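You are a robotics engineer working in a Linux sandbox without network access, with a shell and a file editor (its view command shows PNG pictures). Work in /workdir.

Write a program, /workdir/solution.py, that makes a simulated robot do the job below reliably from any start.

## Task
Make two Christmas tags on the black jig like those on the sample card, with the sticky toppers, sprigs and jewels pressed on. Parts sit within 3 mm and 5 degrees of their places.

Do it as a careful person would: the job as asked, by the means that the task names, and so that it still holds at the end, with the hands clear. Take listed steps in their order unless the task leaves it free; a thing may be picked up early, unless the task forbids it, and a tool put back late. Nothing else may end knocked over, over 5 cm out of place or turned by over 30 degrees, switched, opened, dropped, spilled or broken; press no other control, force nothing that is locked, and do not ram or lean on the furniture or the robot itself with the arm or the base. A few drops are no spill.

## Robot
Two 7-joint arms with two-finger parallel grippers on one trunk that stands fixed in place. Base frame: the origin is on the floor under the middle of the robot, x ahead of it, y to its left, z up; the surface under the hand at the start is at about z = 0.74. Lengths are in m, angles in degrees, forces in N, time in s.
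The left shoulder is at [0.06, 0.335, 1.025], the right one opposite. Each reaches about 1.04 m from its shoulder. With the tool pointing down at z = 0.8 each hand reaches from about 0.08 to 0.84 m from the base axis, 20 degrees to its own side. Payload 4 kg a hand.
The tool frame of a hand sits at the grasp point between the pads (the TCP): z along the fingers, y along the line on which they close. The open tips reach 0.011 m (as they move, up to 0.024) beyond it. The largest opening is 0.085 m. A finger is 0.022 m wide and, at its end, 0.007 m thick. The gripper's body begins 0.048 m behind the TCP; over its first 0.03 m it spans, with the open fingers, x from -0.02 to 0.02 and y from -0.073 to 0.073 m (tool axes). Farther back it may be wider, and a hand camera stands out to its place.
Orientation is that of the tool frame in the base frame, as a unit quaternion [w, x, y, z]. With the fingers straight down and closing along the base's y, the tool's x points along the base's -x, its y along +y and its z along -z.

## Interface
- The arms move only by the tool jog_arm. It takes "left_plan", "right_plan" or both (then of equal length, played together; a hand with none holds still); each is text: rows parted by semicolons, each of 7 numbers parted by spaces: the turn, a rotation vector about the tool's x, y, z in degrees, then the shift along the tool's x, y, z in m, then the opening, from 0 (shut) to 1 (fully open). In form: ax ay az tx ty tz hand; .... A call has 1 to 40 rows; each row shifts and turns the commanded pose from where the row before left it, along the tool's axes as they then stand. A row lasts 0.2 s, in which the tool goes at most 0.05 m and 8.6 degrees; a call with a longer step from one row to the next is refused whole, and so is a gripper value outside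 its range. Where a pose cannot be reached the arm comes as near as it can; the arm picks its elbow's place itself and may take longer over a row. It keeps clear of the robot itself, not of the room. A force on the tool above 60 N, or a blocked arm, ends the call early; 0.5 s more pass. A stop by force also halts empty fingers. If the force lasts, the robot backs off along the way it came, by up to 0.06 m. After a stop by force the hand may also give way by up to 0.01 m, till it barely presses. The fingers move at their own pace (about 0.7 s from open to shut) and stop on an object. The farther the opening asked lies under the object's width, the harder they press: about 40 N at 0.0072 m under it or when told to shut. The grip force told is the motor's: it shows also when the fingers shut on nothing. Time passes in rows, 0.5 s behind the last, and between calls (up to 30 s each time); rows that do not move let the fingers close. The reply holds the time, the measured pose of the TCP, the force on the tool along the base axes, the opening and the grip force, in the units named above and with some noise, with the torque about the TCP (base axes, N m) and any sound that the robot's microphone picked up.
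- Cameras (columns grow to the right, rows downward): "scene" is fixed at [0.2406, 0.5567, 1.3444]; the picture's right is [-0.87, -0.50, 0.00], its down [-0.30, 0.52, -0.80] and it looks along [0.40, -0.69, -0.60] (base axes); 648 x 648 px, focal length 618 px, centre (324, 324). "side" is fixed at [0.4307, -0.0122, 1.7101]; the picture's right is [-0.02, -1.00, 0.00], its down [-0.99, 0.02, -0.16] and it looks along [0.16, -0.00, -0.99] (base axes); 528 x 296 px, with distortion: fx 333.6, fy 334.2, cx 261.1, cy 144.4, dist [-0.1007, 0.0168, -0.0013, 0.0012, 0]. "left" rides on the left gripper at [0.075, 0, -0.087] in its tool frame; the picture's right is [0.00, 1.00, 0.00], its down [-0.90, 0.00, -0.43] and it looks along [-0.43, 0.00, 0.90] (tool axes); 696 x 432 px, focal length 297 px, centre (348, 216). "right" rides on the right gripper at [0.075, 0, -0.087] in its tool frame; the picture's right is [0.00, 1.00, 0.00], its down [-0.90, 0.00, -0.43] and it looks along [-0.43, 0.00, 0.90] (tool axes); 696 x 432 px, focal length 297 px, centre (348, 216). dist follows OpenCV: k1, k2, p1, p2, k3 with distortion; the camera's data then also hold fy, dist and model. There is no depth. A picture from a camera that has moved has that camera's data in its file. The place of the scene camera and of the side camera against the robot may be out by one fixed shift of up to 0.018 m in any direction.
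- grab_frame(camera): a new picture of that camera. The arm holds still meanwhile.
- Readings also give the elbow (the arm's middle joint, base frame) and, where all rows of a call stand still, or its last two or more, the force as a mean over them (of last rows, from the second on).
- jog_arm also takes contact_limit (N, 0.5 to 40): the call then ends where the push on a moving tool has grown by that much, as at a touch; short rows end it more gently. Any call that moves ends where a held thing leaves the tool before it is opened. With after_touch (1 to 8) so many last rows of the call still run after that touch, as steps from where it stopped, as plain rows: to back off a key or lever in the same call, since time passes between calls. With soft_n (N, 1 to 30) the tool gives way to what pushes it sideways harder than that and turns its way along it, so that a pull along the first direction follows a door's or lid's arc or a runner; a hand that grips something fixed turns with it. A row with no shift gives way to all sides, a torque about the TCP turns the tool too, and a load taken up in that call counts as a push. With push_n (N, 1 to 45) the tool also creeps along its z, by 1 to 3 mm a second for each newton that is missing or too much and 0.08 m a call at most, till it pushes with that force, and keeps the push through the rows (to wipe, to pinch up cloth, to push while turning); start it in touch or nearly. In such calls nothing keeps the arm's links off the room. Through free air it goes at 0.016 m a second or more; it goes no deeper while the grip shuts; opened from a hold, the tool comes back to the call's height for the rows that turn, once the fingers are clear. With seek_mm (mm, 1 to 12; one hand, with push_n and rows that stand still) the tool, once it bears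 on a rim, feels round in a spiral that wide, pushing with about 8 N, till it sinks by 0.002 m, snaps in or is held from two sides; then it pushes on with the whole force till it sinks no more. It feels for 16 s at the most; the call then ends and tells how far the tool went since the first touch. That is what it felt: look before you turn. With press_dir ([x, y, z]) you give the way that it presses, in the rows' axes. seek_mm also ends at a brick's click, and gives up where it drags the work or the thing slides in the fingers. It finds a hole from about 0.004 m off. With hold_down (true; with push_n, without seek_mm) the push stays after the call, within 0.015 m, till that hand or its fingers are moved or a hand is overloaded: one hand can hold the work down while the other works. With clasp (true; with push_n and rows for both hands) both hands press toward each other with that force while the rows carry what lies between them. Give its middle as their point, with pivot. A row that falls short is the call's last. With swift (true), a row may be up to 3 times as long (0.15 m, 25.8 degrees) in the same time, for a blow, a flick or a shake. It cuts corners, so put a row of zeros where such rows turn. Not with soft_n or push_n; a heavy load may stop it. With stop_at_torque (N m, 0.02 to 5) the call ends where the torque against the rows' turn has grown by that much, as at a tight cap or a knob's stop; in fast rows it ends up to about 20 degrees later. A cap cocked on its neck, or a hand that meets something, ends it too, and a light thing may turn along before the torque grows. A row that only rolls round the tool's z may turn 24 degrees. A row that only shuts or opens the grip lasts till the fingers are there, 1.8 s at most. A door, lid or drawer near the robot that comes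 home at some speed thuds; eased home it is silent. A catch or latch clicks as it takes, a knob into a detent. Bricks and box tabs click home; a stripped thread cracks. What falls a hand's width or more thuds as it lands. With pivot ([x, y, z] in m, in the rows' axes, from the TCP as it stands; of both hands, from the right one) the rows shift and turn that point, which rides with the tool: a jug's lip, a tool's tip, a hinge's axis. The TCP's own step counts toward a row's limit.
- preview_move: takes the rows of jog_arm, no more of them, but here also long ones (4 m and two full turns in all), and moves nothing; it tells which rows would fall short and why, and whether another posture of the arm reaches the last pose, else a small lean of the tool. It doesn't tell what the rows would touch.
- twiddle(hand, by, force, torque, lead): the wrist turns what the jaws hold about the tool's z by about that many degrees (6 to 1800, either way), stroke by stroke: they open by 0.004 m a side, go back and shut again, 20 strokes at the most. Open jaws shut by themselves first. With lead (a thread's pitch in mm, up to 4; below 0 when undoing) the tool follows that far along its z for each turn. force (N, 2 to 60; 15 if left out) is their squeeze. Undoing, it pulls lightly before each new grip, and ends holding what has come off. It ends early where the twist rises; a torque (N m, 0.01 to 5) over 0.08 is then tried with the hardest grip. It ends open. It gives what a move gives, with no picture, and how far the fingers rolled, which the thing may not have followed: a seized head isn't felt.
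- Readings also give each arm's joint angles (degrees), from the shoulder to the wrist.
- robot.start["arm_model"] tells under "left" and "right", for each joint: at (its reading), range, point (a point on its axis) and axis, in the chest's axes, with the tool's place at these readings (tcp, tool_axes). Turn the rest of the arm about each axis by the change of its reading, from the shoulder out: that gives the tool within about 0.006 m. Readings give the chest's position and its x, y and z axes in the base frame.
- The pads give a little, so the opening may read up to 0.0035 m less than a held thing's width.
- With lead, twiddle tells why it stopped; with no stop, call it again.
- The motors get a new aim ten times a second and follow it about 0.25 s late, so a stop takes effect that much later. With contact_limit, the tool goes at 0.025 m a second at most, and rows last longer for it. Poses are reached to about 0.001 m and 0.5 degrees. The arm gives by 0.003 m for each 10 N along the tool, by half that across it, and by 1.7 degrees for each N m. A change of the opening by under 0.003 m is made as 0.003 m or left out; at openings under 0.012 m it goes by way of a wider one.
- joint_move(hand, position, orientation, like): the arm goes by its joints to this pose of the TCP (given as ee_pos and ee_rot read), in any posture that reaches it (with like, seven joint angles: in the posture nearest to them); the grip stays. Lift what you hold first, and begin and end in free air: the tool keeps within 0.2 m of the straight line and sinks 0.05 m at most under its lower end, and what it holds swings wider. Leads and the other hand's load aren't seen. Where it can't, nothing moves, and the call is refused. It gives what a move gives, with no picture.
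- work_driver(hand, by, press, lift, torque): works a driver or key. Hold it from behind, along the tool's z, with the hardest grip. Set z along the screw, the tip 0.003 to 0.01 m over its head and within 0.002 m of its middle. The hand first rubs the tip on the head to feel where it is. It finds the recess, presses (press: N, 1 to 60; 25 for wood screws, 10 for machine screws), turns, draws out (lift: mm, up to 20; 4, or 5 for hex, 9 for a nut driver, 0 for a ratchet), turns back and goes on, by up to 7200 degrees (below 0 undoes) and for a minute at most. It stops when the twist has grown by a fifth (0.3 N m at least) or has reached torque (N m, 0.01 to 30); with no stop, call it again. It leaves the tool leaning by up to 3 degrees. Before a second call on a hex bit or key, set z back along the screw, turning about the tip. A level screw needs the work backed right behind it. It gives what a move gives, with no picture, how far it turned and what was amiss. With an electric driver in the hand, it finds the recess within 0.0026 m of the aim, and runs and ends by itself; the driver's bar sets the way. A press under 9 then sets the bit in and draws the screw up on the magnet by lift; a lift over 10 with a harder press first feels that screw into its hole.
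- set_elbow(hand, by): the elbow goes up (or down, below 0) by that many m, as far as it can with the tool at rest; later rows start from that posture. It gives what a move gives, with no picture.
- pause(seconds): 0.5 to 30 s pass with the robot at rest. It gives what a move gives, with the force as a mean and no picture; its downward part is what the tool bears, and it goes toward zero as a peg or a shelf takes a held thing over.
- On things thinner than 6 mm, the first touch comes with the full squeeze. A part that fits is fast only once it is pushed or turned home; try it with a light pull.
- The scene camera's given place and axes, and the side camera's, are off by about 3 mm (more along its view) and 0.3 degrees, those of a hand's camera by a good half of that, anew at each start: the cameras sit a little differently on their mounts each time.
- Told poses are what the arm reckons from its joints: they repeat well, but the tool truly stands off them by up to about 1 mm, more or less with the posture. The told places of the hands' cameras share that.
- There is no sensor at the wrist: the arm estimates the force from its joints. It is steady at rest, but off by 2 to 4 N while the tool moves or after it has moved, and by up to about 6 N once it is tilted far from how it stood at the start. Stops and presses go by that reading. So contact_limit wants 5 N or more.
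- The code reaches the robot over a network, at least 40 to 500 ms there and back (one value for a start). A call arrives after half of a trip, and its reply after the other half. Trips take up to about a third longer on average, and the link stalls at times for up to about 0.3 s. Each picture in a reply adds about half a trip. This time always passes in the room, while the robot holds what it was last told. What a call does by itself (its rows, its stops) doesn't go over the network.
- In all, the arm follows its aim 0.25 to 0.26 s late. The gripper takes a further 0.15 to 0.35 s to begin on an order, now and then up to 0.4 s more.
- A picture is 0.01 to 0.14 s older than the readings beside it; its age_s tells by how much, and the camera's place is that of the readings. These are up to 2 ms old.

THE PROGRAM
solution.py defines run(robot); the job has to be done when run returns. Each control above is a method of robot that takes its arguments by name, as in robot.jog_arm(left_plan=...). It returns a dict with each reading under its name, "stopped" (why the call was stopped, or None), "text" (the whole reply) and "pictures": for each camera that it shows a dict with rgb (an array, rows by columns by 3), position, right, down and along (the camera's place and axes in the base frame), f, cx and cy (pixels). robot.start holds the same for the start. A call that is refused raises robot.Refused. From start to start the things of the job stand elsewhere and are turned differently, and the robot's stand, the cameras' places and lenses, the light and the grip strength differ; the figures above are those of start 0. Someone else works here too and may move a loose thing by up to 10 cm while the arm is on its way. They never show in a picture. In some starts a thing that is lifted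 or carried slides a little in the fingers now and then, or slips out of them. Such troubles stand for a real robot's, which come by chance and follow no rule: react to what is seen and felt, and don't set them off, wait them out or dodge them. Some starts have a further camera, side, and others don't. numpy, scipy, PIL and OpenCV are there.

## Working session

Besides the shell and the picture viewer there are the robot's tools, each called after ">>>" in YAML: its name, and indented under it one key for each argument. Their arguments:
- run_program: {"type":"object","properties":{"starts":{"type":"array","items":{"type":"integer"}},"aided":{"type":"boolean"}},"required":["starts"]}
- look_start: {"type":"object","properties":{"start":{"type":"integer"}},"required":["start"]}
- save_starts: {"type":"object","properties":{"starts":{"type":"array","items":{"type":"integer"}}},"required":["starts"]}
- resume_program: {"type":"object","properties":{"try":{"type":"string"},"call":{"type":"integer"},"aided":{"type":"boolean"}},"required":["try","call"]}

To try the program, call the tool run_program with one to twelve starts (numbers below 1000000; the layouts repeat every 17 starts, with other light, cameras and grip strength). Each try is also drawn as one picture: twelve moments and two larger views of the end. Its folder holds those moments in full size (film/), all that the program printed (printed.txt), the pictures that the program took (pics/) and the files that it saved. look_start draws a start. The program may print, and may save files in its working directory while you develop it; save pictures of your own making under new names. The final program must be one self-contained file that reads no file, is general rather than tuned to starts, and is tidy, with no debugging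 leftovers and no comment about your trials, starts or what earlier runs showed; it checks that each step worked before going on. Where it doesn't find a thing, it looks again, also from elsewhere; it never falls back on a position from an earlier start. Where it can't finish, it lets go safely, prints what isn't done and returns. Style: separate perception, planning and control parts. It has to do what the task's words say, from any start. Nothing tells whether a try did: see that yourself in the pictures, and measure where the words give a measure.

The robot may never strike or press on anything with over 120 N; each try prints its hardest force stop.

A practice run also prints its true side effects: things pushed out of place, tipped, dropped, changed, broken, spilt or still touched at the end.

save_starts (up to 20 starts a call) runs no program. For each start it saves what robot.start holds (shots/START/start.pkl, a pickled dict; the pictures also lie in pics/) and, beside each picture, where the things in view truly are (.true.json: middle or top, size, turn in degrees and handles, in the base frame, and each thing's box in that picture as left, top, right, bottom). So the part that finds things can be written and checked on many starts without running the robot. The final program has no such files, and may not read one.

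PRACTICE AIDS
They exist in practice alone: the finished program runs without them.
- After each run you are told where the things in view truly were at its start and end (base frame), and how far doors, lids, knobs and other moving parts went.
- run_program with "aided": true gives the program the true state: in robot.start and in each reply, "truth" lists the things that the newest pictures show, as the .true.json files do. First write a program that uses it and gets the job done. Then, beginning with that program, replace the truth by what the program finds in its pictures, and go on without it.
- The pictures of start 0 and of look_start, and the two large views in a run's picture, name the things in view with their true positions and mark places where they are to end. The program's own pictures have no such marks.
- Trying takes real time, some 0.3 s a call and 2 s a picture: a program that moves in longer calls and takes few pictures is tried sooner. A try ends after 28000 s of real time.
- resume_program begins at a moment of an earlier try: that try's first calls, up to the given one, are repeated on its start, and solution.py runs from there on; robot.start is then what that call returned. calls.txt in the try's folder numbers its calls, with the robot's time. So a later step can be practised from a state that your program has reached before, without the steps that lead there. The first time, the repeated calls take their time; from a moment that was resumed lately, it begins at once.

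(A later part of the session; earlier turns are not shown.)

```bash
cd /workdir && cat src/e_control.py src/f_job.py
```

```text
# --------------------------------------------------------------------------------------
# Control
# --------------------------------------------------------------------------------------

OVERSHOOT = 6 * MM  # how far past a surface a hand aims so as to feel it


class Arm:
    """One arm with its gripper and camera. side is 1 for the left and -1 for the right."""
    ROWS_PER_CALL = 40
    ROW_TURN = np.radians(8)
    CLEAR_HEIGHT = TABLE + 0.085
    TOUCH = 6.0
    PUSH_LEAN = 0.11  # a push that is aimed straight down also drives outward from the shoulder

    def __init__(self, robot, side):
        self.robot, self.side = robot, side
        self.name = "left" if side > 0 else "right"
        self.height_error = 0.0
        self.mount_error = np.zeros(3)
        self.gains = np.ones(3)
        self.reading = robot.start
        self.aim = self.tool
        self.opening = MAX_OPENING
        self.held_width = None
        self.taken_at = None

    @property
    def tool(self):
        """The measured place and axes of the TCP."""
        w, x, y, z = self.reading[self.name + "_ee_rot"]
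        place = np.array(self.reading[self.name + "_ee_pos"]) - self.height_error * UP
        return place, Rotation.from_quat([x, y, z, w]).as_matrix()

    @staticmethod
    def _stance(tool):
        """Pose and pitch for a place and axes."""
        place, axes = tool
        return np.r_[place, np.arctan2(-axes[0, 1], axes[1, 1])], -np.arcsin(axes[2, 0])

    @property
    def pose(self):
        return self._stance(self.tool)[0]

    @property
    def pitch(self):
        return self._stance(self.aim)[1]

    @property
    def width(self):
        return self.reading[self.name + "_grip_width"]

    def _path(self, stops, step):
        """Places and axes, a row apart, from the aim through stops, each a pose and a pitch."""
        path, (pose, pitch) = [], self._stance(self.aim)
        here = np.r_[pose[:3], unwound(self.side, pose[3]), pitch]
        for pose, pitch in stops:
            there = np.r_[pose[:3], unwound(self.side, pose[3]), pitch]
            count = max(np.linalg.norm(there[:3] - here[:3]) / step, np.linalg.norm(there[3:] - here[3:]) / self.ROW_TURN)
            for point in np.linspace(here, there, int(count) + 2)[1:]:
                path.append((point[:3] - beyond_reach(self.side, point[:4], point[4]), tool_axes(*point[3:])))
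            here = there
        return path

    def _plan(self, path):
        rows = []
        for (start, axes), (end, end_axes) in zip([self.aim] + path, path):
            spin = Rotation.from_matrix(axes.T @ end_axes).as_rotvec(degrees=True)
            rows.append(" ".join(f"{value:.6f}" for value in (*spin, *(end - start) @ axes, self.opening / MAX_OPENING)))
        return {self.name + "_plan": ";".join(rows)}

    def _play(self, path, **options):
        """Run a path. Returns why it was stopped, or None."""
        stopped = None
        for first in range(0, len(path), self.ROWS_PER_CALL):
            piece = path[first:first + self.ROWS_PER_CALL]
            self.reading = self.robot.jog_arm(**self._plan(piece), **options)
            stopped = self.reading["stopped"]
            self.aim = self.tool if stopped else piece[-1]
            if stopped:
                break
        if self.held_width is not None and not self.holding():
            raise Trouble("it slipped from the fingers")
        return stopped

    def move(self, *stops, step=0.03):
        """Go through stops in free air and come to rest."""
        for allowed in (2.5 * MM, 5 * MM):
            path = self._path(stops, step)
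            stopped = self._play(path + path[-1:])
            miss = np.linalg.norm(self.tool[0] - path[-1][0])
            if not stopped and miss < allowed:
                return
            self.aim, stops = self.tool, stops[-1:]
            if stopped or miss > 10 * MM:
                break
        raise Trouble(f"the {self.name} arm did not get there ({stopped or 'it fell short'})")

    def shift(self, by, step):
        """Shift and turn the aim gently. Returns whether something stopped the hand."""
        aim, pitch = self._stance(self.aim)
        return bool(self._play(self._path([(aim + by, pitch)], step), contact_limit=self.TOUCH))

    def can_reach(self, stops):
        path = self._path(stops, 0.1)
        path = path[::-(len(path) // self.ROWS_PER_CALL + 1)][::-1]
        return "fall short" not in self.robot.preview_move(**self._plan(path))["text"]

    def route(self, pose, pitch, height=CLEAR_HEIGHT):
        """Stops that lead up to height, across, and down to pose."""
        here, own_pitch = self._stance(self.aim)
        stops = [(np.r_[here[:2], height, here[3]], own_pitch)] if here[2] < height - 1 * MM else []
        if pose[2] < height:
            stops.append((np.r_[pose[:2], height, pose[3]], pitch))
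        return stops + [(pose, pitch)]

    def travel(self, pose, opening=None):
        """Take the empty hand to pose, as upright as its reach allows."""
        self.rise_to(self.CLEAR_HEIGHT)
        self.opening = self.opening if opening is None else opening
        self.move(*self.route(pose, least_pitch(self.side, pose)))

    def rise_to(self, z, step=0.015):
        pose, pitch = self._stance(self.aim)
        if pose[2] < z - 1 * MM:
            self.move((np.r_[pose[:2], z, pose[3]], pitch), step=step)

    def settle(self, pose, tolerance=0.4 * MM):
        """Nudge the aim till the measured pose is at pose, or something is in the way."""
        for gain in (1.0, 0.7, 0.7, 0.7):
            error = np.r_[(pose - self.pose)[:3], wrap(pose[3] - self.pose[3])]
            if np.abs(error[:3]).max() < tolerance and abs(error[3]) < np.radians(0.6):
                return
            if self.shift(gain * error, 2 * MM):
                return

    def feel_down(self, z, step=1 * MM):
        """Lower the TCP toward z. Returns whether something stopped it."""
        return self.shift(np.array([0, 0, z - self.pose[2], 0]), step)

    def push(self, force, rows):
        """From a touch, bear down with force for some rows, then come just clear.
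        Returns the force and the TCP's height reached."""
        touch, pitch = self._stance(self.aim)
        way = np.r_[turn(bearing(self.side, touch)) @ [-self.PUSH_LEAN, 0, -1], 0]
        depth = reached = 0.0
        for hold in (2, rows):
            depth += ARM_GIVE * (force - reached) * (1 if reached else 0.8)
            path = self._path([(touch + min(depth, 16 * MM) * way, pitch)], 1.5 * MM)
            self._play(path + hold * path[-1:])
            reached = self.reading[self.name + "_wrist_force"][2]
        z = self.pose[2]
        self._play(self._path([(touch, pitch), (touch + [0, 0, 2.5 * MM, 0], pitch)], 3 * MM))
        return reached, z

    def set_opening(self, opening):
        self.opening = float(np.clip(opening, 0, MAX_OPENING))
        self._play([self.aim])

    def grasp(self, width):
        """Close on a thing of this width. Returns whether one is held; if not, the fingers are open again."""
        opening = self.opening
        self.set_opening(width - SQUEEZE)
        if abs(self.width - width) < 3 * MM and self.holding():
            self.held_width, self.taken_at = self.width, self.pose
            return True
        self.set_opening(opening)
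        return False

    def holding(self):
        return self.width > self.opening + 1 * MM and self.reading[self.name + "_grip_force"] > 4

    def release(self, gap=RELEASE_GAP):
        if self.held_width is not None:
            opening, self.held_width = self.held_width + 2 * gap, None
            self.set_opening(opening)

    def carry_back(self):
        """Bring the held thing back over where it was taken."""
        above = self.taken_at + [0, 0, 0.01, 0]
        self.move(*self.route(above, self.pitch, max(above[2], self.pose[2]) + 0.015), step=0.02)
        self.settle(above)

    def set_down(self):
        self.feel_down(TABLE + tip_reach(self.width) - OVERSHOOT, step=2 * MM)

    def look(self):
        picture = dict(self.robot.grab_frame(camera=self.name)["pictures"][self.name])
        picture["position"] = np.array(picture["position"]) - self.height_error * UP
        return View(picture, self.tool, self.width, self.mount_error, self.gains)

    def look_from(self, pose):
        self.travel(pose, MAX_OPENING)
        return self.look()

    def set_height(self, error):
        """Take in that the arm's heights read this much too high."""
        self.height_error += error
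        self.aim = (self.aim[0] - error * UP, self.aim[1])

    @property
    def parking(self):
        return np.array([0.42, 0.38 * self.side, 1.0, np.radians(40) * self.side])

    def park(self):
        if apart(self.pose, self.parking) > 0.02:
            self.travel(self.parking)

    def unfold(self):
        """Go to the parking place in the elbow-out posture that unwound() counts on."""
        axes = tool_axes(self.parking[3], 0)
        x, y, z, w = Rotation.from_matrix(axes).as_quat()
        try:
            self.reading = self.robot.joint_move(hand=self.name, position=self.parking[:3].tolist(),
                                                 orientation=[w, x, y, z], like=ELBOW_OUT)
            self.aim = self.tool
        except self.robot.Refused:
            self.park()


# --------------------------------------------------------------------------------------
# The job
# --------------------------------------------------------------------------------------

PRESS_FORCE = 25.0
TRIES = 7
APPROACHES = 6      # at most in one try
BENCH_DEPTH = 0.26  # beyond the jig's middle stand the leaflets
CARRY_HEIGHT = TABLE + 0.036
SEARCH_SPOTS = [(0.04, 0.19), (0.1, 0.27), (-0.04, 0.27), (0.04, 0.08), (-0.08, 0.12), (0.04, -0.05), (0.04, -0.19)]
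SAMPLE_TAGS = {RAINBOW_TAG: [0.006, 0.043, CARD_TOP, 0], BURGUNDY_TAG: [0.006, -0.043, CARD_TOP, 0]}
SAMPLE_STATIONS = [(180, 0, 0, 0.09), (0, 0.03, 0, 0.06), (0, 0, 0, 0.09), (180, 0, 0.04, 0.09), (0, 0, 0.04, 0.07),
                   (0, 0, -0.04, 0.07), (180, 0, -0.04, 0.09)]
NUDGES = MM * np.array([(0, 1), (0, -1), (1, 0), (-1, 0), (0, 0)])
LEVELS = TABLE + np.array([PEDESTAL_TOP, 11 * MM, 0])
LOOSE_SHAPES = list(dict.fromkeys(part.shape for part in TAGS + sum(TRIMMINGS.values(), [])))


@dataclass(eq=False)
class Task:
    """One part to put in its place: a tag on its pad, or a trimming on its tag."""
    part: Part
    base: "Task"                # the task of the tag under it; None for a tag
    place: np.ndarray           # in the frame of the tag, or of the jig
    sample: np.ndarray          # where its like lies on the sample card
    pose: np.ndarray = None     # where it lies, once it is in its place
    left_at: np.ndarray = None  # where a hand last had it
    snags: tuple = ()           # spots where the fingers could not go down beside it
    tries: int = 0
    pressed: bool = False
    done: bool = False

    def __str__(self):
        return self.part.shape.name + (f" on the {self.base}" if self.base else "")


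class Job:
    def __init__(self, robot):
        self.robot = robot
        self.arms = {side: Arm(robot, side) for side in (1, -1)}
        self.jig = self.card = None
        self.tasks = []
        self.board_yaw = {1: 0.0, -1: 0.0}

    def arm(self, side):
        """The arm of this side, with the other one out of its way."""
        self.arms[-side].park()
        return self.arms[side]

    def side_of(self, point):
        return 1 if point[1] > self.jig[1] else -1

    def target(self, task):
        return compose(task.base.pose if task.base else self.jig, task.place)

    # ---- Getting to know the bench ----

    def find_fixture(self, shape, spots):
        """Look down on spots in turn till the shape is seen."""
        for x, y in spots:
            arm = self.arm(1 if y > 0 else -1)
            view = arm.look_from(np.array([x, y, TABLE + 0.22, easy_yaw(arm.side, (x, y))]))
            found = search(shape, view, np.array([x + 0.05, y, TABLE, 0]), 0.22, np.radians(32))
            if found and found[0][1] > SURE:
                return found[0][0]
        raise Trouble(f"the {shape.name} was not found")

    def calibrate(self, arm):
        """Learn the arm's height error by touching a pad, and its camera's place and colour cast
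        from views of the jig with the hand turned different ways."""
        pad = compose(self.jig, [0, arm.side * PAD_OFFSET, PAD_TOP + tip_reach(0), 0])
        arm.travel(pad + [0, 0, 0.025, 0], 0)
        if not arm.feel_down(pad[2] - 0.02, step=4 * MM):
            raise Trouble("the jig was not felt")
        arm.rise_to(arm.pose[2] + 3 * MM)
        if not arm.feel_down(arm.pose[2] - 3 * MM - OVERSHOOT):
            raise Trouble("the jig was not felt")
        arm.set_height(arm.pose[2] - pad[2])

        rows, places, yaws = [], [], []
        for yaw in np.radians([0, 180, 90, 135, 45]):
            view = arm.look_from(self.jig + [0, 0, 0.125, arm.side * yaw])
            pose, _ = track(JIG, view, self.jig, reach=12 * MM, swing=np.radians(3))
            pose = refine(JIG, [view], pose, free_height=True)
            if JIG.quality(view, pose) > SURE:
                rows.append(np.c_[-view.tool[1], np.eye(3)[:, :2]])
                places.append(pose[:3] - TABLE * UP)
                yaws.append(pose[3])
            if len(rows) == 2:
                solution = np.linalg.lstsq(np.vstack(rows), np.concatenate(places), rcond=None)[0]
                arm.mount_error, arm.gains = solution[:3], colour_gains(view, pose)
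                self.jig = np.r_[solution[3:], TABLE, np.mean(yaws)]
                return
        raise Trouble("the jig was not seen clearly")

    def read_sample(self, tag):
        """Add the tasks for one tag, with the places that its trimmings have on the sample."""
        kinds = TRIMMINGS[tag.shape]
        guess = compose(self.card, SAMPLE_TAGS[tag.shape])
        arm, views = self.arm(self.side_of(guess)), []
        for yaw, dx, dy, z in SAMPLE_STATIONS:
            views.append(arm.look_from(np.r_[guess[:2] + [dx, dy], TABLE + z, np.radians(yaw)]))
            found = len(views) > 2 and read_trimmings(tag.shape, [part.shape for part in kinds], views, guess)
            if found:
                sample, poses = found
                base = Task(tag, None, np.array([0, arm.side * PAD_OFFSET, PAD_TOP, 0]), sample)
                self.tasks.append(base)
                self.tasks += [Task(part, base, relative(sample, pose), pose) for part, pose in zip(kinds, poses)]
                return
        raise Trouble(f"the sample of the {tag.shape.name} could not be read")

    def prepare(self):
        for arm in self.arms.values():
            arm.unfold()
        self.jig = self.find_fixture(JIG, [(0.55, -0.02), (0.5, 0.15), (0.5, -0.2), (0.65, 0.1), (0.4, -0.05)])
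        spots = self.jig[:2] + [(0.08, 0), (0.08, 0.08), (0.08, -0.08), (0, 0.2), (0, -0.2)]
        self.card = self.find_fixture(SAMPLE_CARD, spots)
< truncated lines 338-348 >
...ef may_be_loose(self, shape, view, pose):
        """Whether a sighting is on the bench and not of a settled thing of this shape."""
        return relative(self.jig, pose)[0] < BENCH_DEPTH and all(
            apart(along_sight(view, shape, pose, place[2]), place) > 6 * MM
            for other, place in self.settled_things() if other is shape)

    def is_clear(self, pose):
        """Whether a pose lies outside all settled trimmings."""
        return not any(pose[2] < place[2] + 3 * MM and min(np.linalg.norm(footprints([(other, place)]) - pose[:2], axis=1)) < 2 * MM
                       for other, place in self.settled_things() if not other.is_large)

    def is_raised(self, pose):
        """Whether a part at pose is on a pedestal."""
        off_jig = np.any(np.abs(relative(self.jig, pose)[:2]) > JIG.outline.max(axis=0))
        return off_jig and abs(pose[2] - LEVELS[0]) < 3 * MM

    def stations(self, task, side):
        """Hand poses to look for a part from, each with the radius to search."""
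        if task.left_at is not None:
            for yaw in (0, np.pi / 2):
                yield np.r_[task.left_at[:2], TABLE + 0.11, yaw], 0.08
        for x, y in SEARCH_SPOTS:
            yield np.r_[compose(self.jig, [x, side * y, 0, 0])[:2], TABLE + 0.15, np.pi / 2], 0.2

    def sightings(self, task):
        """Yield (arm, view, pose) wherever the part seems to lie, looking from more and more places."""
        shape, side, tried = task.part.shape, self.side_of(self.target(task)), []
        for spot, radius in self.stations(task, side):
            arm = self.arm(side if abs(spot[1] - self.jig[1]) < 0.06 else self.side_of(spot))
            view = arm.look_from(spot * [1, 1, 1, arm.side])
            for levels, yaw_range, enough in ((LEVELS[:1], np.radians(24), SURE), (LEVELS, np.pi, LIKELY)):
                found = [item for z in levels
                         for item in search(shape, view, np.r_[spot[:2], z, self.board_yaw[side]], radius, yaw_range, 8)
                         if item[1] > enough and self.may_be_loose(shape, view, item[0])]
                for pose, _ in sorted(found, key=lambda item: -item[1])[:2]:
                    if all(apart(along_sight(view, shape, pose, other[2]), other) > 8 * MM for other in tried):
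                        tried.append(pose)
                        yield arm, view, pose

    def plan(self, arm, task, source, neighbours):
        """The best transfer that the arm can make, or None."""
        target = self.target(task)
        laid = [(other.part.shape, other.pose) for other in self.tasks if other.base and other.pose is not None]
        pins = [pin_footprints(compose(self.jig, [0, side * PAD_OFFSET, 0, 0])) for side in self.arms]
        fixed = np.vstack([footprints(laid), *pins])
        near_source = np.vstack([fixed, neighbours, *task.snags])
        refused = []
        for plan in plan_transfers(task.part, arm.side, source, target, near_source, fixed, self.is_raised(source)):
            ends = [compose(end, plan.grip.pose) for end in (source + [0, 0, 0, plan.spin], target)]
            yaws = np.array([end[3] for end in ends])
            if any(np.abs(wrap(yaws - other)).max() < np.radians(10) for other in refused):
                continue
            if arm.can_reach([(end + [0, 0, z, 0], plan.grip.pitch) for end in ends for z in (0.02, 0, 0.02)]):
                return plan
            refused.append(yaws)
            if len(refused) > 12:
                break
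        return None

    def approach(self, arm, task, view, guess):
        """Hover over a sighting and look again. Returns the part's pose and a plan, or None."""
        shape = task.part.shape
        neighbours = footprints((other, pose) for other in LOOSE_SHAPES
                                for pose, quality in search(other, view, np.r_[guess[:2], LEVELS[0], guess[3]], 0.09)
                                if quality > SURE and apart(pose, guess) > shape.radius / 2 + 6 * MM
                                and self.is_raised(pose))
        plan = self.plan(arm, task, guess, neighbours)
        if plan is None:
            return None
        sightings = []
        for go_there in (self.stand_aside, self.hover):
            go_there(arm, plan, guess)
            close = arm.look()
            found = [item for z in LEVELS
                     for item in search(shape, close, along_sight(view, shape, guess, z), 10 * MM, np.radians(8), 1)]
            pose, quality = max(found, key=lambda item: item[1], default=(None, 0))
            if quality < LIKELY:
                return None
            sightings.append((close, pose))
        pose = triangulate(shape, sightings)
        qualities = [shape.quality(seen, pose) for seen, _ in sightings]
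        if max(qualities) < SURE or min(qualities) < LIKELY or not TABLE - 4 * MM < pose[2] < LEVELS[0] + 9 * MM:
            return None
        if not self.may_be_loose(shape, close, pose) or not self.is_clear(pose):
            return None
        if self.is_raised(pose):
            pose = refine(shape, [close], along_sight(close, shape, pose, LEVELS[0]), 0.4 * MM)
        if not (self.is_raised(pose) and self.is_raised(guess)):
            plan = self.plan(arm, task, pose, neighbours)
        return plan and (pose, plan)

    def stand_aside(self, arm, plan, pose):
        """Go to where the part is seen from another angle than from right over it."""
        tcp = compose(np.r_[pose[:2], LEVELS[0] + 0.042, pose[3] + plan.spin], plan.grip.pose)
        ways = [compose(tcp, [0, dy, 0, 0]) for dy in (-0.055, 0.055)]
        arm.travel(min(ways, key=lambda way: apart(way, SHOULDER * [1, arm.side, 1])), MAX_OPENING)

    def hover(self, arm, plan, pose):
        """Bring the opened fingers over a part, clear of anything on a pedestal."""
        tcp = compose(np.r_[pose[:2], LEVELS[0] + 0.02 + plan.grip.depth, pose[3] + plan.spin], plan.grip.pose)
        arm.opening = min(plan.grip.width + 2 * plan.gap, MAX_OPENING)
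        if apart(tcp, arm.pose) > 5 * MM or abs(wrap(tcp[3] - arm.pose[3])) > np.radians(10):
            arm.move(*arm.route(tcp, plan.grip.pitch, tcp[2] + 0.02))
        else:
            arm.move((tcp, plan.grip.pitch))

    # ---- Handling a part ----

    def take(self, task):
        """Find the part and grip it. Returns the arm and the plan, with the grip as it came to be."""
        for arm, view, guess in itertools.islice(self.sightings(task), APPROACHES):
            found = self.approach(arm, task, view, guess)
            if found:
                break
        else:
            task.tries += 2
            raise Trouble("it was not found within reach")
        pose, plan = found
        grip, raised = plan.grip, self.is_raised(pose)
        if raised and task.part.shape.symmetry == 1:
            self.board_yaw[arm.side] = pose[3]
        self.hover(arm, plan, pose)
        task.left_at = pose = pose + [0, 0, 0, plan.spin]
        tcp = compose(pose, grip.pose)
        arm.feel_down(tcp[2] + grip.depth + task.part.shape.height + 4 * MM, step=4 * MM)
        arm.settle(np.r_[tcp[:2], arm.pose[2], tcp[3]], 0.6 * MM)
        if raised:
            stopped = arm.feel_down(tcp[2], step=2 * MM)
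            excess = (arm.pose[2] - tcp[2]) * stopped
        else:
            stopped = arm.feel_down(tcp[2] - OVERSHOOT)
            lengthening = tip_reach(grip.width) - tip_reach(arm.width)
            excess = arm.pose[2] + lengthening - min(task.part.sink, 0) - tcp[2]
            if stopped and excess > -2.5 * MM:
                pose[2], tcp[2] = pose[2] + excess, tcp[2] + excess
        if excess > 2.2 * MM:
            task.snags += (finger_middles(arm.pose, arm.width),)
            raise Trouble("the fingers met something on the way down")
        if raised or task.base:
            arm.settle(tcp, 0.5 * MM)
        if not arm.grasp(grip.width):
            raise Trouble("the fingers did not close on it")
        grip.pose = relative(pose, arm.pose)
        return arm, plan

    def sight_in_hand(self, arm, shape, grip, floor):
        """The grip as it is seen to be now; as it was made, if the part can't be made out."""
        gripped = compose(arm.pose, inverse(grip.pose))
        pose, quality = track_held(shape.in_hand, arm.look(), gripped, arm.pose[3], min(floor, gripped[2]))
        return Grip(relative(pose, arm.pose), grip.pitch, grip.width) if quality > LIKELY else grip

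    def lay(self, arm, task, plan):
        """Carry the held part to its place, line it up by sight and set it down."""
        shape, nudges = task.part.shape, itertools.cycle(NUDGES)
        aim = target = compose(self.target(task), plan.offset)
        above = compose(target, plan.grip.pose) + [0, 0, 11 * MM, 0]
        carry = CARRY_HEIGHT + plan.grip.depth + plan.grip.pose[2]
        arm.move(*arm.route(above, plan.grip.pitch, carry), step=0.02)
        grip = self.sight_in_hand(arm, shape, plan.grip, target[2])
        for attempt in range(7):
            tcp = compose(aim, grip.pose)
            arm.settle(tcp + [0, 0, 8.5 * MM, 0])
            if task.base and not arm.feel_down(tcp[2] + 3 * MM, step=2 * MM):
                arm.settle(np.r_[tcp[:2], arm.pose[2], tcp[3]])
            arm.feel_down(tcp[2] - OVERSHOOT)
            grip = self.sight_in_hand(arm, shape, plan.grip, target[2])
            error = relative(aim, compose(arm.pose, inverse(grip.pose)))
            if error[2] > 2 * MM:
                aim = target + np.r_[turn(tcp[3]) @ [*next(nudges), 0], 0]
            elif not task.base or misfit(error) < (0.4 if attempt < 2 else 0.8):
                arm.release()
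                return
            arm.rise_to(tcp[2] + 8.5 * MM)
        raise Trouble("it would not go down in its place")

    def press(self, task):
        """Press a trimming down with the shut fingertips."""
        arm, shape = self.arm(self.side_of(task.base.pose)), task.part.shape
        tcp = compose(task.pose, np.r_[shape.cover.mean(axis=0)[:2], shape.height + tip_reach(0), 0])
        tcp[3] = easy_yaw(arm.side, tcp)
        arm.travel(tcp + [0, 0, 6 * MM, 0], 0)
        if not arm.feel_down(tcp[2] - OVERSHOOT, step=2 * MM):
            raise Trouble("it was not felt in its place")
        force, z = arm.push(PRESS_FORCE, rows=8)
        task.pressed = True
        arm.set_opening(14 * MM)  # shut tips can catch in raised lettering
        if force < 0.75 * PRESS_FORCE or abs(z - tcp[2]) > 2.5 * MM:
            raise Trouble("it could not be pressed flat")

    # ---- Checking ----

    def place_views(self, task):
        """Yield views of a task's place from different sides."""
        tag = task.base or task
        middle, arm = (self.target(tag) + self.target(task)) / 2, self.arm(self.side_of(self.target(tag)))
        for dy, yaw in ((0, 0), (0, np.pi / 2), (0.03, 0), (0, np.pi)):
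            yield arm.look_from(np.r_[middle[:2] + [0.03 * np.cos(yaw), dy], TABLE + 0.085, arm.side * yaw])

    def seated_pose(self, tag, view):
        """The pose of a tag that is seen lying flat between its pins, or None."""
        shape, target = tag.part.shape, self.target(tag)
        pose, quality = track(shape, view, target, reach=3 * MM, swing=np.radians(3))
        free = refine(shape, [view], pose, 0.4 * MM, free_height=True)
        flat = quality > SURE and free[2] < target[2] + 1.9 * MM and misfit(relative(target, pose)) < 0.7
        return pose if flat else None

    def inspect(self, task):
        """Whether the part is seen in its place. Notes where it and its tag lie."""
        tag, errors, tag_seen = task.base or task, [], False
        for view in self.place_views(task):
            pose = self.seated_pose(tag, view)
            if pose is None:
                continue
            tag.pose, tag_seen = pose, True
            if task is tag:
                return True
            pose, quality = track(task.part.shape, view, self.target(task))
            if quality > SURE:
                errors.append(relative(self.target(task), pose))
                if len(errors) > 1 or misfit(errors[0]) < 0.5:
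                    break
        if not tag_seen:
            tag.pose, tag.done = None, False
            return False
        allowed = 1 if task.pressed or task.tries > 3 else 0.7
        if errors and misfit(np.mean(errors, axis=0)) < allowed:
            task.pose = compose(self.target(task), np.mean(errors, axis=0))
            return True
        if not task.pressed:
            task.pose = None
        return False

    # ---- The whole ----

    def attempt(self, task):
        """Bring a task from the state it is in to its end, checking each step."""
        if task.left_at is None or not self.inspect(task):
            if task.base and not task.base.done:
                raise Trouble("its tag is not on the pins")
            if task.pressed:
                task.tries = TRIES
                raise Trouble("it is stuck on out of place")
            arm, plan = self.take(task)
            self.lay(arm, task, plan)
            task.left_at = arm.pose
            if not self.inspect(task):
                raise Trouble("it is not in its place")
        if task.base:
            self.press(task)
            if not self.inspect(task):
                raise Trouble("it is not in its place after the press")
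        task.done = True

    def let_go(self, task):
        """Put back what a hand still holds, and lift the hands clear."""
        for arm in self.arms.values():
            if arm.held_width is not None:
                for step in (arm.carry_back, arm.set_down):
                    with suppress(Trouble, self.robot.Refused):
                        if arm.holding():
                            step()
                task.left_at = arm.pose
                arm.release()
            arm.rise_to(arm.CLEAR_HEIGHT)

    def next_task(self):
        waiting = [task for task in self.tasks
                   if not task.done and task.tries < TRIES and (task.base is None or task.base.done)]
        return min(waiting, key=lambda task: task.part.step, default=None)

    def work(self):
        self.prepare()
        for task in iter(self.next_task, None):
            task.tries += 1
            try:
                self.attempt(task)
            except (Trouble, self.robot.Refused) as trouble:
                print(f"{task}: {trouble}")
                self.let_go(task)
        for arm in self.arms.values():
            arm.park()

    def run(self):
        try:
            self.work()
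        except (Trouble, self.robot.Refused) as trouble:
            print(f"Stopped: {trouble}")
        missing = [str(task) for task in self.tasks if not task.done]
        if sum(task.base is None for task in self.tasks) < len(TAGS):
            print("Not done: both tags")
        else:
            print("Not done: " + ", ".join(missing) if missing else "Both tags are made.")


def run(robot):
    Job(robot).run()
```

```bash
cd /workdir && cat src/c_models.py
```

```text
# --------------------------------------------------------------------------------------
# Perception: how things look, and where they lie
# --------------------------------------------------------------------------------------

# Qualities of a match from which on it is trusted, or worth a closer look.
SURE, LIKELY = 0.55, 0.38


class Shape:
    """A flat thing. Subclasses say how well poses of it fit a picture."""
    symmetry = 1
    map_step = 0.7 * MM

    def __init__(self, name, drawing, height):
        self.name, self.drawing, self.height = name, drawing, height
        self.in_hand = self  # how it looks between the fingers
        self.outline = drawing.outline()
        self.radius = np.linalg.norm(self.outline, axis=1).max()
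        self.is_large = self.radius > 40 * MM  # enough for its size in a picture to tell its height
        inside = (np.argwhere(drawing.mask[::16, ::16]) * 16 - drawing.half) * drawing.STEP * MM
        self.cover = np.pad(np.vstack([self.outline, inside]), ((0, 0), (0, 1)))

    def score(self, view, poses, blur):
        """For each pose a measure to maximise; blur (m) widens its peak."""
        raise NotImplementedError

    def quality(self, view, pose):
        """From 0 to 1: how surely the thing is seen at this pose."""
        raise NotImplementedError

    def features(self, rgb):
        return rgb

    def template(self, yaw):
        return self.drawing.render(self.map_step, yaw)

    def likeness(self, rgb, seen, yaws):
        """For each cell of a map, how like the thing it looks, and at which yaw."""
        image = self.features(rgb).astype(np.float32)
        image[~seen] = image[seen].mean(axis=0)
        maps = []
        for yaw in yaws:
            colours, mask = self.template(yaw)
            padded = cv2.copyMakeBorder(image, *[len(mask) // 2] * 4, cv2.BORDER_REPLICATE)
            match = cv2.matchTemplate(padded, self.features(colours).astype(np.float32),
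                                      cv2.TM_CCOEFF_NORMED, mask=mask.astype(np.uint8))
            maps.append(np.where(np.abs(match) <= 1, match, 0))
        return np.max(maps, axis=0), np.asarray(yaws)[np.argmax(maps, axis=0)]


class Printed(Shape):
    """A thing known by the picture on its face."""

    def __init__(self, name, drawing, height, face):
        super().__init__(name, drawing, height)
        step = np.sqrt(drawing.mask.sum() / 1400) * drawing.STEP * MM
        colours, mask = drawing.render(step)
        cells = np.argwhere(mask) - len(mask) // 2
        self.points = np.c_[cells * step, np.full(len(cells), face)]
        self.colours = colours[mask]

    def score(self, view, poses, blur=0):
        rgb, seen = view.read(spread(poses, self.points))
        weights = seen[..., None].astype(np.float32)
        found, wanted = ((c - weighted_mean(c, weights)[:, None]) * weights for c in (rgb, self.colours[None]))
        norm = np.sqrt((found ** 2).sum(axis=(1, 2)) * (wanted ** 2).sum(axis=(1, 2)))
        return (found * wanted).sum(axis=(1, 2)) / (norm + 1) * np.minimum(seen.mean(axis=1) / 0.45, 1)

    def quality(self, view, pose):
        rgb, seen = view.read(spread(pose, self.points))
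        if not seen.any():
            return 0.0
        off_colour = np.linalg.norm(chroma(rgb[seen].mean(axis=0)) - chroma(self.colours[seen[0]].mean(axis=0)))
        return float(self.score(view, pose)[0] - 6 * max(off_colour - 0.08, 0))


class Edged(Shape):
    """A thing known by its edges: rows of x, y, z, the outward normal's x and y, and the
    depth of a wall under the edge that looks like the top."""
    least_seen = 0.3

    def __init__(self, name, drawing, height, edges):
        super().__init__(name, drawing, height)
        self.edges = edges
        self.normals = np.pad(edges[:, 3:5], ((0, 0), (0, 1)))

    def edge(self, inner, outer):
        return contrast(inner, outer)

    def _strength(self, view, poses, width, shift=0.0):
        """Contrast across each edge, moved outward by shift, and whether it is in sight."""
        points = spread(poses, self.edges[:, :3])
        normals = spread(poses, self.edges[:, :3] + self.normals) - points
        faces_camera = ((view.origin - points) * normals).sum(axis=-1) > 0
        points[..., 2] -= faces_camera * self.edges[:, 5]
        return self._across(view, points + shift * normals, width * normals)

    def _across(self, view, points, steps):
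        inner, inner_seen = view.read(points - steps)
        outer, outer_seen = view.read(points + steps)
        return self.edge(inner, outer), inner_seen & outer_seen

    def score(self, view, poses, blur):
        width = max(blur, np.linalg.norm(view.origin - np.atleast_2d(poses)[0, :3]) / view.focal)
        strength, seen = self._strength(view, poses, width)
        return weighted_mean(strength, seen) * np.minimum(seen.mean(axis=1) / self.least_seen, 1)

    def quality(self, view, pose):
        """The share of the edges that are stronger than what lies just beside them."""
        width = 1.2 * np.linalg.norm(view.origin - pose[:3]) / view.focal
        strength, seen = self._strength(view, pose, width)
        beside = np.maximum(*(self._strength(view, pose, width, side * 3 * width)[0] for side in (-1, 1)))
        sharp = (strength > beside) & (strength > 0.2)
        return float(weighted_mean(sharp, seen)[0] * min(seen.mean() / self.least_seen, 1))


class Tag(Edged):
    map_step = 1.5 * MM

    def features(self, rgb):
        return chroma(rgb)

    def edge(self, inner, outer):
        return colour_contrast(inner, outer)

    def template(self, yaw):
        """The tag within a neutral border."""
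        colours, mask = super().template(yaw)
        colours[~mask] = 100
        return colours, ndimage.binary_dilation(mask, iterations=4)

    def quality(self, view, pose):
        colours, mask = self.drawing.render(4 * MM)
        cells = np.argwhere(mask) - len(mask) // 2
        rgb, seen = view.read(spread(pose, np.c_[cells * 4 * MM, np.full(len(cells), self.height)]))
        alike = np.linalg.norm(chroma(rgb) - chroma(colours[mask]), axis=-1) < 0.17
        return super().quality(view, pose) * min(weighted_mean(alike, seen)[0] / 0.5, 1)


class Jewel(Edged):
    """A round faceted stone, known by its colour and by the rim of its crown."""
    symmetry = 10
    least_seen = 0.45
    map_step = 0.6 * MM
    RADIUS, WALL, HEIGHT = 6.0 * MM, 3.3 * MM, 6.5 * MM
    profile = np.array([(RADIUS, 0), (RADIUS, WALL), (4.6 * MM, 5.3 * MM), (2.85 * MM, HEIGHT)])
    facet_damping = 0.5

    def __init__(self, name, colour, colour_range):
        drawing = Drawing(8)
        drawing.stroke(colour, 2 * self.RADIUS / MM, [(0, 0)])
        super().__init__(name, drawing, self.HEIGHT, circle_edges((0, 0), self.RADIUS, self.WALL, 64))
        self.tint, self.colour_range = chroma(np.array(colour, float)), colour_range
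        self.crown = np.vstack([circle_edges((0, 0), r * MM, 5 * MM, 8 * r)[:, :3] for r in (1, 2, 3, 4)])

    def _has_colour(self, rgb):
        """From 0 to 1."""
        return 1 / (1 + (np.linalg.norm(chroma(rgb) - self.tint, axis=-1) / self.colour_range) ** 4)

    def _colour_share(self, view, pose):
        rgb, seen = view.read(spread(pose, self.crown))
        return weighted_mean(self._has_colour(rgb), seen)[0]

    def _rim(self, view, poses):
        """Points along the outline that the stone has from this camera."""
        places = np.atleast_2d(poses)[:, None, :3]
        ray = places[0, 0] - view.origin
        spans = self.profile[:, 0] - np.outer(self.normals @ ray / ray[2], self.profile[:, 1])
        radius, z = self.profile[np.argmax(spans, axis=1)].T
        return places + radius[:, None] * self.normals + z[:, None] * UP

    def edge(self, inner, outer):
        """Facets differ in brightness alone, so edges within the stone's colour count for little."""
        within = self.facet_damping * self._has_colour(outer)
        return colour_contrast(inner, outer) * self._has_colour(inner) * (1 - within)

    def _strength(self, view, poses, width, shift=0.0):
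        return self._across(view, self._rim(view, poses) + shift * self.normals, width * self.normals)

    def likeness(self, rgb, seen, yaws):
        """How well the stone's colour fills a disc, and how it stands out on its weaker sides."""
        def shifted(offset):
            return cv2.warpAffine(rgb, np.c_[np.eye(2), -offset[::-1] / self.map_step], seen.shape[::-1])

        ring = np.sort([self.edge(shifted(normal * (self.RADIUS - 2.4 * MM)), shifted(normal * (self.RADIUS + 2.4 * MM)))
                        for normal in self.edges[::4, 3:5]], axis=0)
        disc = self.drawing.render(self.map_step)[1].astype(np.float32)
        coloured = cv2.filter2D(self._has_colour(rgb) * seen, -1, disc / disc.sum())
        return 4 * ring[:10].mean(axis=0) * np.minimum(coloured / 0.6, 1), np.full(seen.shape, yaws[len(yaws) // 2])

    def quality(self, view, pose):
        return super().quality(view, pose) * min(self._colour_share(view, pose) / 0.5, 1)


class Mirror(Jewel):
    """A colourless stone. Its wall looks like the ground, and glare on its top can outshine its rim."""
    profile = Jewel.profile[1:]
    facet_damping = 0.7

    def quality(self, view, pose):
        """High where it stands out all round by more than the ground varies, and is no darker."""
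        (inner, inner_seen), (outer, outer_seen), (beyond, _) = (
            view.read(self._rim(view, pose) + shift * MM * self.normals) for shift in (-2.5, 1, 3))
        step = colour_contrast(inner, outer) * self._has_colour(inner)
        stands_out = (step > np.maximum(colour_contrast(outer, beyond), 0.3)) & inner_seen & outer_seen
        brightness = min(inner.mean() / (0.9 * outer.mean() + 1), 1)
        return float((stands_out.mean() * brightness * min(self._colour_share(view, pose) / 0.85, 1)) ** 2)


class HeldMirror(Mirror):
    """A colourless stone between the black fingers: it is dark but for its flat top."""
    least_seen = 0.8

    def edge(self, inner, outer):
        return contrast(inner, outer) * (outer.sum(axis=-1) > inner.sum(axis=-1))

    def _strength(self, view, poses, width, shift=0.0):
        """Contrast across the far side of its outline and the near side of its top."""
        places, normals = np.atleast_2d(poses)[:, None, :3], self.normals
        ray = places[0, 0] - view.origin
        far = normals @ ray / np.hypot(ray[0], ray[1]) > 0.6
        rim, rim_seen = super()._strength(view, poses, width, shift)
        top_edge = places + (self.profile[-1, 0] + shift) * normals + self.HEIGHT * UP
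        top, top_seen = self._across(view, top_edge, -width * normals)
        return np.where(far, rim, top), np.where(far, rim_seen, top_seen)

    def quality(self, view, pose):
        return Edged.quality(self, view, pose)


def circle_edges(middle, radius, z, count):
    angles = np.arange(count) * 2 * np.pi / count
    normals = np.c_[np.cos(angles), np.sin(angles)]
    return np.c_[middle + radius * normals, np.full(count, z), normals, np.zeros(count)]


def polygon_edges(corners, z, wall):
    """Edge samples along a polygon (mm, anticlockwise), leaving out its rounded corners."""
    corners, rows = np.array(corners, float) * MM, []
    for start, end in zip(corners, np.roll(corners, -1, axis=0)):
        length = np.linalg.norm(end - start)
        along = (end - start) / length
        rows += [[*(start + s * along), z, along[1], -along[0], wall]
                 for s in np.linspace(2.5 * MM, length - 2.5 * MM, int(length / MM))]
    return np.array(rows)


def rectangle(y, half_x, half_y):
    return [(half_x, y - half_y), (half_x, y + half_y), (-half_x, y + half_y), (-half_x, y - half_y)]


TAG_CORNERS = [(53, -14), (53, 14), (37.5, 29), (-53, 29), (-53, -29), (37.5, -29)]
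PAD_COLOUR = (122, 126, 128)
BURGUNDY = [(110, 28, 42)]
RAINBOW = [(175, 115, 162), (152, 110, 147), (122, 102, 127), (104, 117, 126), (105, 139, 129), (122, 153, 109),
           (163, 163, 95), (179, 146, 92), (182, 133, 107), (180, 117, 119), (195, 125, 134)]
JOY_SCRIPT = [
    [(13.9, 12.6), (4.1, 12.1), (-10.0, 11.1), (-19.8, 13.6), (-23.0, 18.6), (-19.5, 21.6), (-13.6, 18.4),
     (-8.9, 12.6), (-1.6, 4.4)],
    [(-2.1, 3.7), (-1.4, 5.0), (13.5, 6.0), (14.8, 2.1), (6.7, 0.0), (-0.1, 0.5), (-2.3, 2.5)],
    [(1.6, -1.3), (4.9, -4.8)],
    [(19.6, -3.8), (16.2, -4.5), (7.7, -4.4), (4.4, -8.0), (7.8, -11.3)],
    [(23.2, -9.8), (17.2, -9.9), (3.4, -11.7), (-9.5, -9.7), (-12.8, -4.6), (-8.5, -1.9), (-1.4, -7.4),
     (1.3, -10.9), (13.2, -20.8), (20.4, -20.3), (22.2, -17.7)]]


def draw_tag(drawing, bands, x=0, y=0):
    """A tag whose colour runs through the bands from its foot to its hole."""
    blank = Drawing(drawing.half * drawing.STEP)
    blank.polygon((1, 1, 1), np.add(TAG_CORNERS, (x, y)))
    rows, columns = np.nonzero(blank.mask)
    along = (rows - drawing.half) * drawing.STEP - x
    for channel, values in enumerate(np.transpose(bands)):
        drawing.rgb[rows, columns, channel] = np.interp(along, np.linspace(-50, 50, len(bands)), values)


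def make_tag(name, bands):
    drawing = Drawing(70)
    draw_tag(drawing, bands)
    hole = circle_edges((PAD_PINS[0, 0], 0), 2.85 * MM, 2 * MM, 16)
    return Tag(name, drawing, 2 * MM, np.vstack([polygon_edges(TAG_CORNERS, 2 * MM, 2 * MM), hole]))


def make_topper(name, script, sheet, scale):
    drawing = Drawing(36)
    drawing.stroke(script, 3.4 * scale, [(17.7 * scale, 12.8 * scale)])
    for line in JOY_SCRIPT:
        drawing.stroke(script, 2.3 * scale, np.multiply(line, scale))
    drawing.backing(sheet, 1.6)
    return Printed(name, drawing, 5.4 * MM, 5.4 * MM)


def make_berry_sprig():
    drawing, green, red = Drawing(22), (40, 100, 60), (170, 25, 32)
    drawing.stroke(green, 1.2, [(0, 15.6), (0, -11.5)])
    for side in (-1, 1):
        drawing.stroke(green, 4.0, [(1.4 * side, 8.7), (4.2 * side, 4.6)])
        drawing.stroke(green, 3.9, [(1.3 * side, 1.6), (3.9 * side, -2.7)])
        drawing.stroke(red, 4.9, [(3.2 * side, -8.9)])
    drawing.stroke(red, 4.9, [(0, -13.9)])
    drawing.backing((200, 198, 188), 1.5)
    return Printed("berry sprig", drawing, 5.0 * MM, 4.6 * MM)


def make_fir_sprig():
    drawing, white = Drawing(22), (200, 198, 188)
    drawing.stroke(white, 1.25, [(0, 14.8), (0, -14.2)])
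    for k, side in itertools.product(range(8), (-1, 1)):
        drawing.stroke(white, 1.25, [(0, 11.5 - 3.49 * k), ((6.2 - 0.6 * k) * side, 6.9 - 3.1 * k)])
    drawing.backing((25, 68, 40), 1.1)
    return Printed("fir sprig", drawing, 5.0 * MM, 5.0 * MM)


def make_jig():
    drawing, plate, pads = Drawing(125), rectangle(0, 66, 89), [rectangle(y, 50, 25) for y in (-43, 43)]
    drawing.polygon((110, 120, 122), rectangle(0, 74, 97))
    drawing.polygon((48, 50, 54), plate)
    for pad in pads:
        drawing.polygon(PAD_COLOUR, pad)
    edges = [polygon_edges(plate, 8.2 * MM, 8.2 * MM)[::2]] + [polygon_edges(pad, PAD_TOP, 0) for pad in pads]
    jig = Edged("jig", drawing, PAD_TOP, np.vstack(edges))
    jig.map_step = 2 * MM
    return jig


def make_sample_card():
    drawing, card = Drawing(115), rectangle(0, 62, 80)
    drawing.polygon((110, 120, 122), rectangle(0, 70, 88))
    drawing.polygon((200, 198, 186), card)
    draw_tag(drawing, RAINBOW, 6, 43)
    draw_tag(drawing, BURGUNDY, 6, -43)
    shape = Edged("sample card", drawing, CARD_TOP, polygon_edges(card, CARD_TOP, 0))
    shape.map_step = 2 * MM
    return shape


JIG = make_jig()
SAMPLE_CARD = make_sample_card()
RAINBOW_TAG = make_tag("rainbow tag", RAINBOW)
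BURGUNDY_TAG = make_tag("burgundy tag", BURGUNDY)
WHITE_TOPPER = make_topper("white topper", (220, 216, 205), (148, 142, 154), 1.0)
GOLD_TOPPER = make_topper("gold topper", (185, 155, 90), (110, 62, 72), 0.985)
BERRY_SPRIG = make_berry_sprig()
FIR_SPRIG = make_fir_sprig()
SILVER_JEWEL = Mirror("silver jewel", (150, 150, 150), 0.04)
SILVER_JEWEL.in_hand = HeldMirror("silver jewel", (150, 150, 150), 0.04)
GOLD_JEWEL = Jewel("gold jewel", (180, 130, 24), 0.11)


def refine(shape, views, pose, start=0.8 * MM, free_height=False):
    """Climb from pose to the best fit of the shape in all the views."""
    ray = pose[:3] - np.mean([view.origin for view in views], axis=0)
    moves = [[1, 0, 0, 0], [0, 1, 0, 0]]
    if shape.symmetry == 1:
        moves.append([0, 0, 0, 1 / shape.radius])
    if free_height:
        moves.append([*(2 * ray / ray[2]), 0])
    moves = np.array(list(itertools.product((0, -1, 1), repeat=len(moves)))) @ np.array(moves)
    step = start
    while step > 0.04 * MM:
        for _ in range(8):
            poses = pose + step * moves
            best = np.argmax(sum(shape.score(view, poses, step) for view in views))
            pose = poses[best]
            if best == 0:
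                break
        step /= 2
    return pose


def scores(shape, view, poses, blur):
    return np.concatenate([shape.score(view, poses[i:i + 200], blur) for i in range(0, len(poses), 200)])


def turns(shape, swing, step):
    """Yaws within swing either way that move the shape's edge by about step."""
    count = int(swing * shape.radius / step) if shape.symmetry == 1 else 0
    return swing * np.arange(-count, count + 1) / max(count, 1)


def track(shape, view, guess, reach=6 * MM, swing=np.radians(12)):
    """The best pose of the shape near a guess, and its quality."""
    step = 1.5 * MM if shape.is_large else 1 * MM
    shifts = step * np.arange(-int(reach / step), int(reach / step) + 1)
    poses = guess + np.array(list(itertools.product(shifts, shifts, [0], turns(shape, swing, 1.5 * step))))
    pose = refine(shape, [view], poses[np.argmax(scores(shape, view, poses, step))], step / 2)
    return pose, shape.quality(view, pose)


def track_held(shape, view, gripped, hand_yaw, floor):
    """The pose of a held shape that was gripped at a pose, and its quality. It lies midway
    between the pads, but may have turned or slid along them, or down as far as floor."""
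    drops = [0, 2, 4, 6] if shape.is_large else [0]
    slides = np.array(list(itertools.product(range(-6, 7), (-0.8, 0, 0.8), drops, turns(shape, np.radians(12), 1.5 * MM))))
    poses = gripped + np.c_[slides[:, :3] * [MM, MM, -MM] @ turn(hand_yaw).T, slides[:, 3]]
    best = np.argmax(scores(shape, view, poses, 1 * MM) * (1 - 0.025 * np.abs(slides[:, 0])))
    pose = refine(shape, [view], poses[best], 0.5 * MM, free_height=shape.is_large)
    quality, drop = shape.quality(view, pose), gripped[2] - pose[2]
    if not shape.is_large:
        # A small thing that slid down looks as if it had come toward the camera.
        drift = (along_sight(view, shape, pose, pose[2] - 1 * MM) - pose)[:2]
        drop = (gripped - pose)[:2] @ drift / (drift @ drift) * MM
    z = gripped[2] if abs(drop) < 1.5 * MM or (drop < 0 and not shape.is_large) else max(gripped[2] - drop, floor)
    return along_sight(view, shape, pose, z), quality


def search(shape, view, middle, radius, yaw_range=np.radians(24), count=3):
    """Poses of the shape at the height of middle and within radius of it, with their
    qualities, best first."""
    points, rgb, seen = view.from_above(middle, radius + shape.radius, middle[2] + 0.7 * shape.height, shape.map_step)
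    if seen.mean() < 0.01:
        return []
    steps = int(np.ceil(yaw_range / np.radians(8)))
    likeness, yaws = shape.likeness(rgb, seen, middle[3] + yaw_range * np.arange(-steps, steps + 1) / max(steps, 1))
    likeness[~seen | (np.linalg.norm(points[..., :2] - middle[:2], axis=-1) > radius)] = 0
    peaks = np.argwhere((likeness == ndimage.maximum_filter(likeness, int(1.5 * shape.radius / shape.map_step)))
                        & (likeness > 0.25))
    found = []
    for cell in sorted(map(tuple, peaks), key=lambda cell: -likeness[cell])[:count]:
        pose = refine(shape, [view], np.r_[points[cell][:2], middle[2], yaws[cell]], 2 * shape.map_step)
        found.append((pose, shape.quality(view, pose)))
    return sorted(found, key=lambda item: -item[1])


def along_sight(view, shape, pose, z):
    """The pose at height z in which the shape would be seen where it is seen at pose."""
    ray = pose[:3] + 0.7 * shape.height * UP - view.origin
    return pose + np.r_[ray * (z - pose[2]) / ray[2], 0]


def triangulate(shape, sightings):
    """The pose, height included, of a shape seen as (view, pose) from two or more places."""
    lift = 0.7 * shape.height * UP
    rays = [pose[:3] + lift - view.origin for view, pose in sightings]
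    flatten = [np.eye(3) - np.outer(ray, ray) / (ray @ ray) for ray in rays]
    meeting = np.linalg.solve(sum(flatten), sum(m @ view.origin for m, (view, _) in zip(flatten, sightings)))
    start = np.r_[meeting - lift, sightings[-1][1][3]]
    return refine(shape, [view for view, _ in sightings], start, 0.4 * MM, free_height=True)


def agreed_poses(shape, views, middle, radius, count, allowed=lambda pose: True):
    """The count allowed poses near middle that the views bear out best, or none."""
    poses = []
    for view in views:
        for pose, _ in search(shape, view, middle, radius, count=count + shape.symmetry):
            if allowed(pose) and all(apart(pose, other) > shape.radius / 2 for other in poses):
                poses.append(refine(shape, views, pose))
    ratings = [sorted(shape.quality(view, pose) for view in views)[-2] for pose in poses]
    best = [poses[k] for k in np.argsort(ratings)[::-1][:count] if ratings[k] > LIKELY]
    return best if len(best) == count else []


def footprints(things):
    """Points (n, 2) that cover things given as (shape, pose)."""
    return np.vstack([np.empty((0, 2))] + [spread(pose, shape.cover)[0, :, :2] for shape, pose in things])


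def read_trimmings(tag, shapes, views, guess):
    """The pose of a finished tag and the poses of its trimmings, in the order of shapes; or None."""
    poses = agreed_poses(tag, views, guess, 0.02, 1)
    if not poses:
        return None
    base, found = poses[0], []

    def is_bare(pose):
        return (np.all(np.abs(relative(base, pose)[:2]) < tag.outline.max(axis=0) - 4 * MM)
                and np.all(np.linalg.norm(footprints(found) - pose[:2], axis=1) > 4 * MM))

    for shape in dict.fromkeys(shapes):
        poses = agreed_poses(shape, views, base + [0, 0, tag.height, 0], 0.05, shapes.count(shape), is_bare)
        if not poses:
            return None
        found += [(shape, pose) for pose in poses]
    return base, [pose for _, pose in found]


def colour_gains(view, jig):
    """Gains that give the jig's pads their own colour in this camera."""
    spots = MM * np.array(list(itertools.product(range(-35, 36, 5), (-55, -43, -31, 31, 43, 55), [PAD_TOP / MM])))
    rgb, seen = view.read(spread(jig, spots))
    return chroma(np.array(PAD_COLOUR, float)) / chroma(np.median(rgb[seen], axis=0))
```

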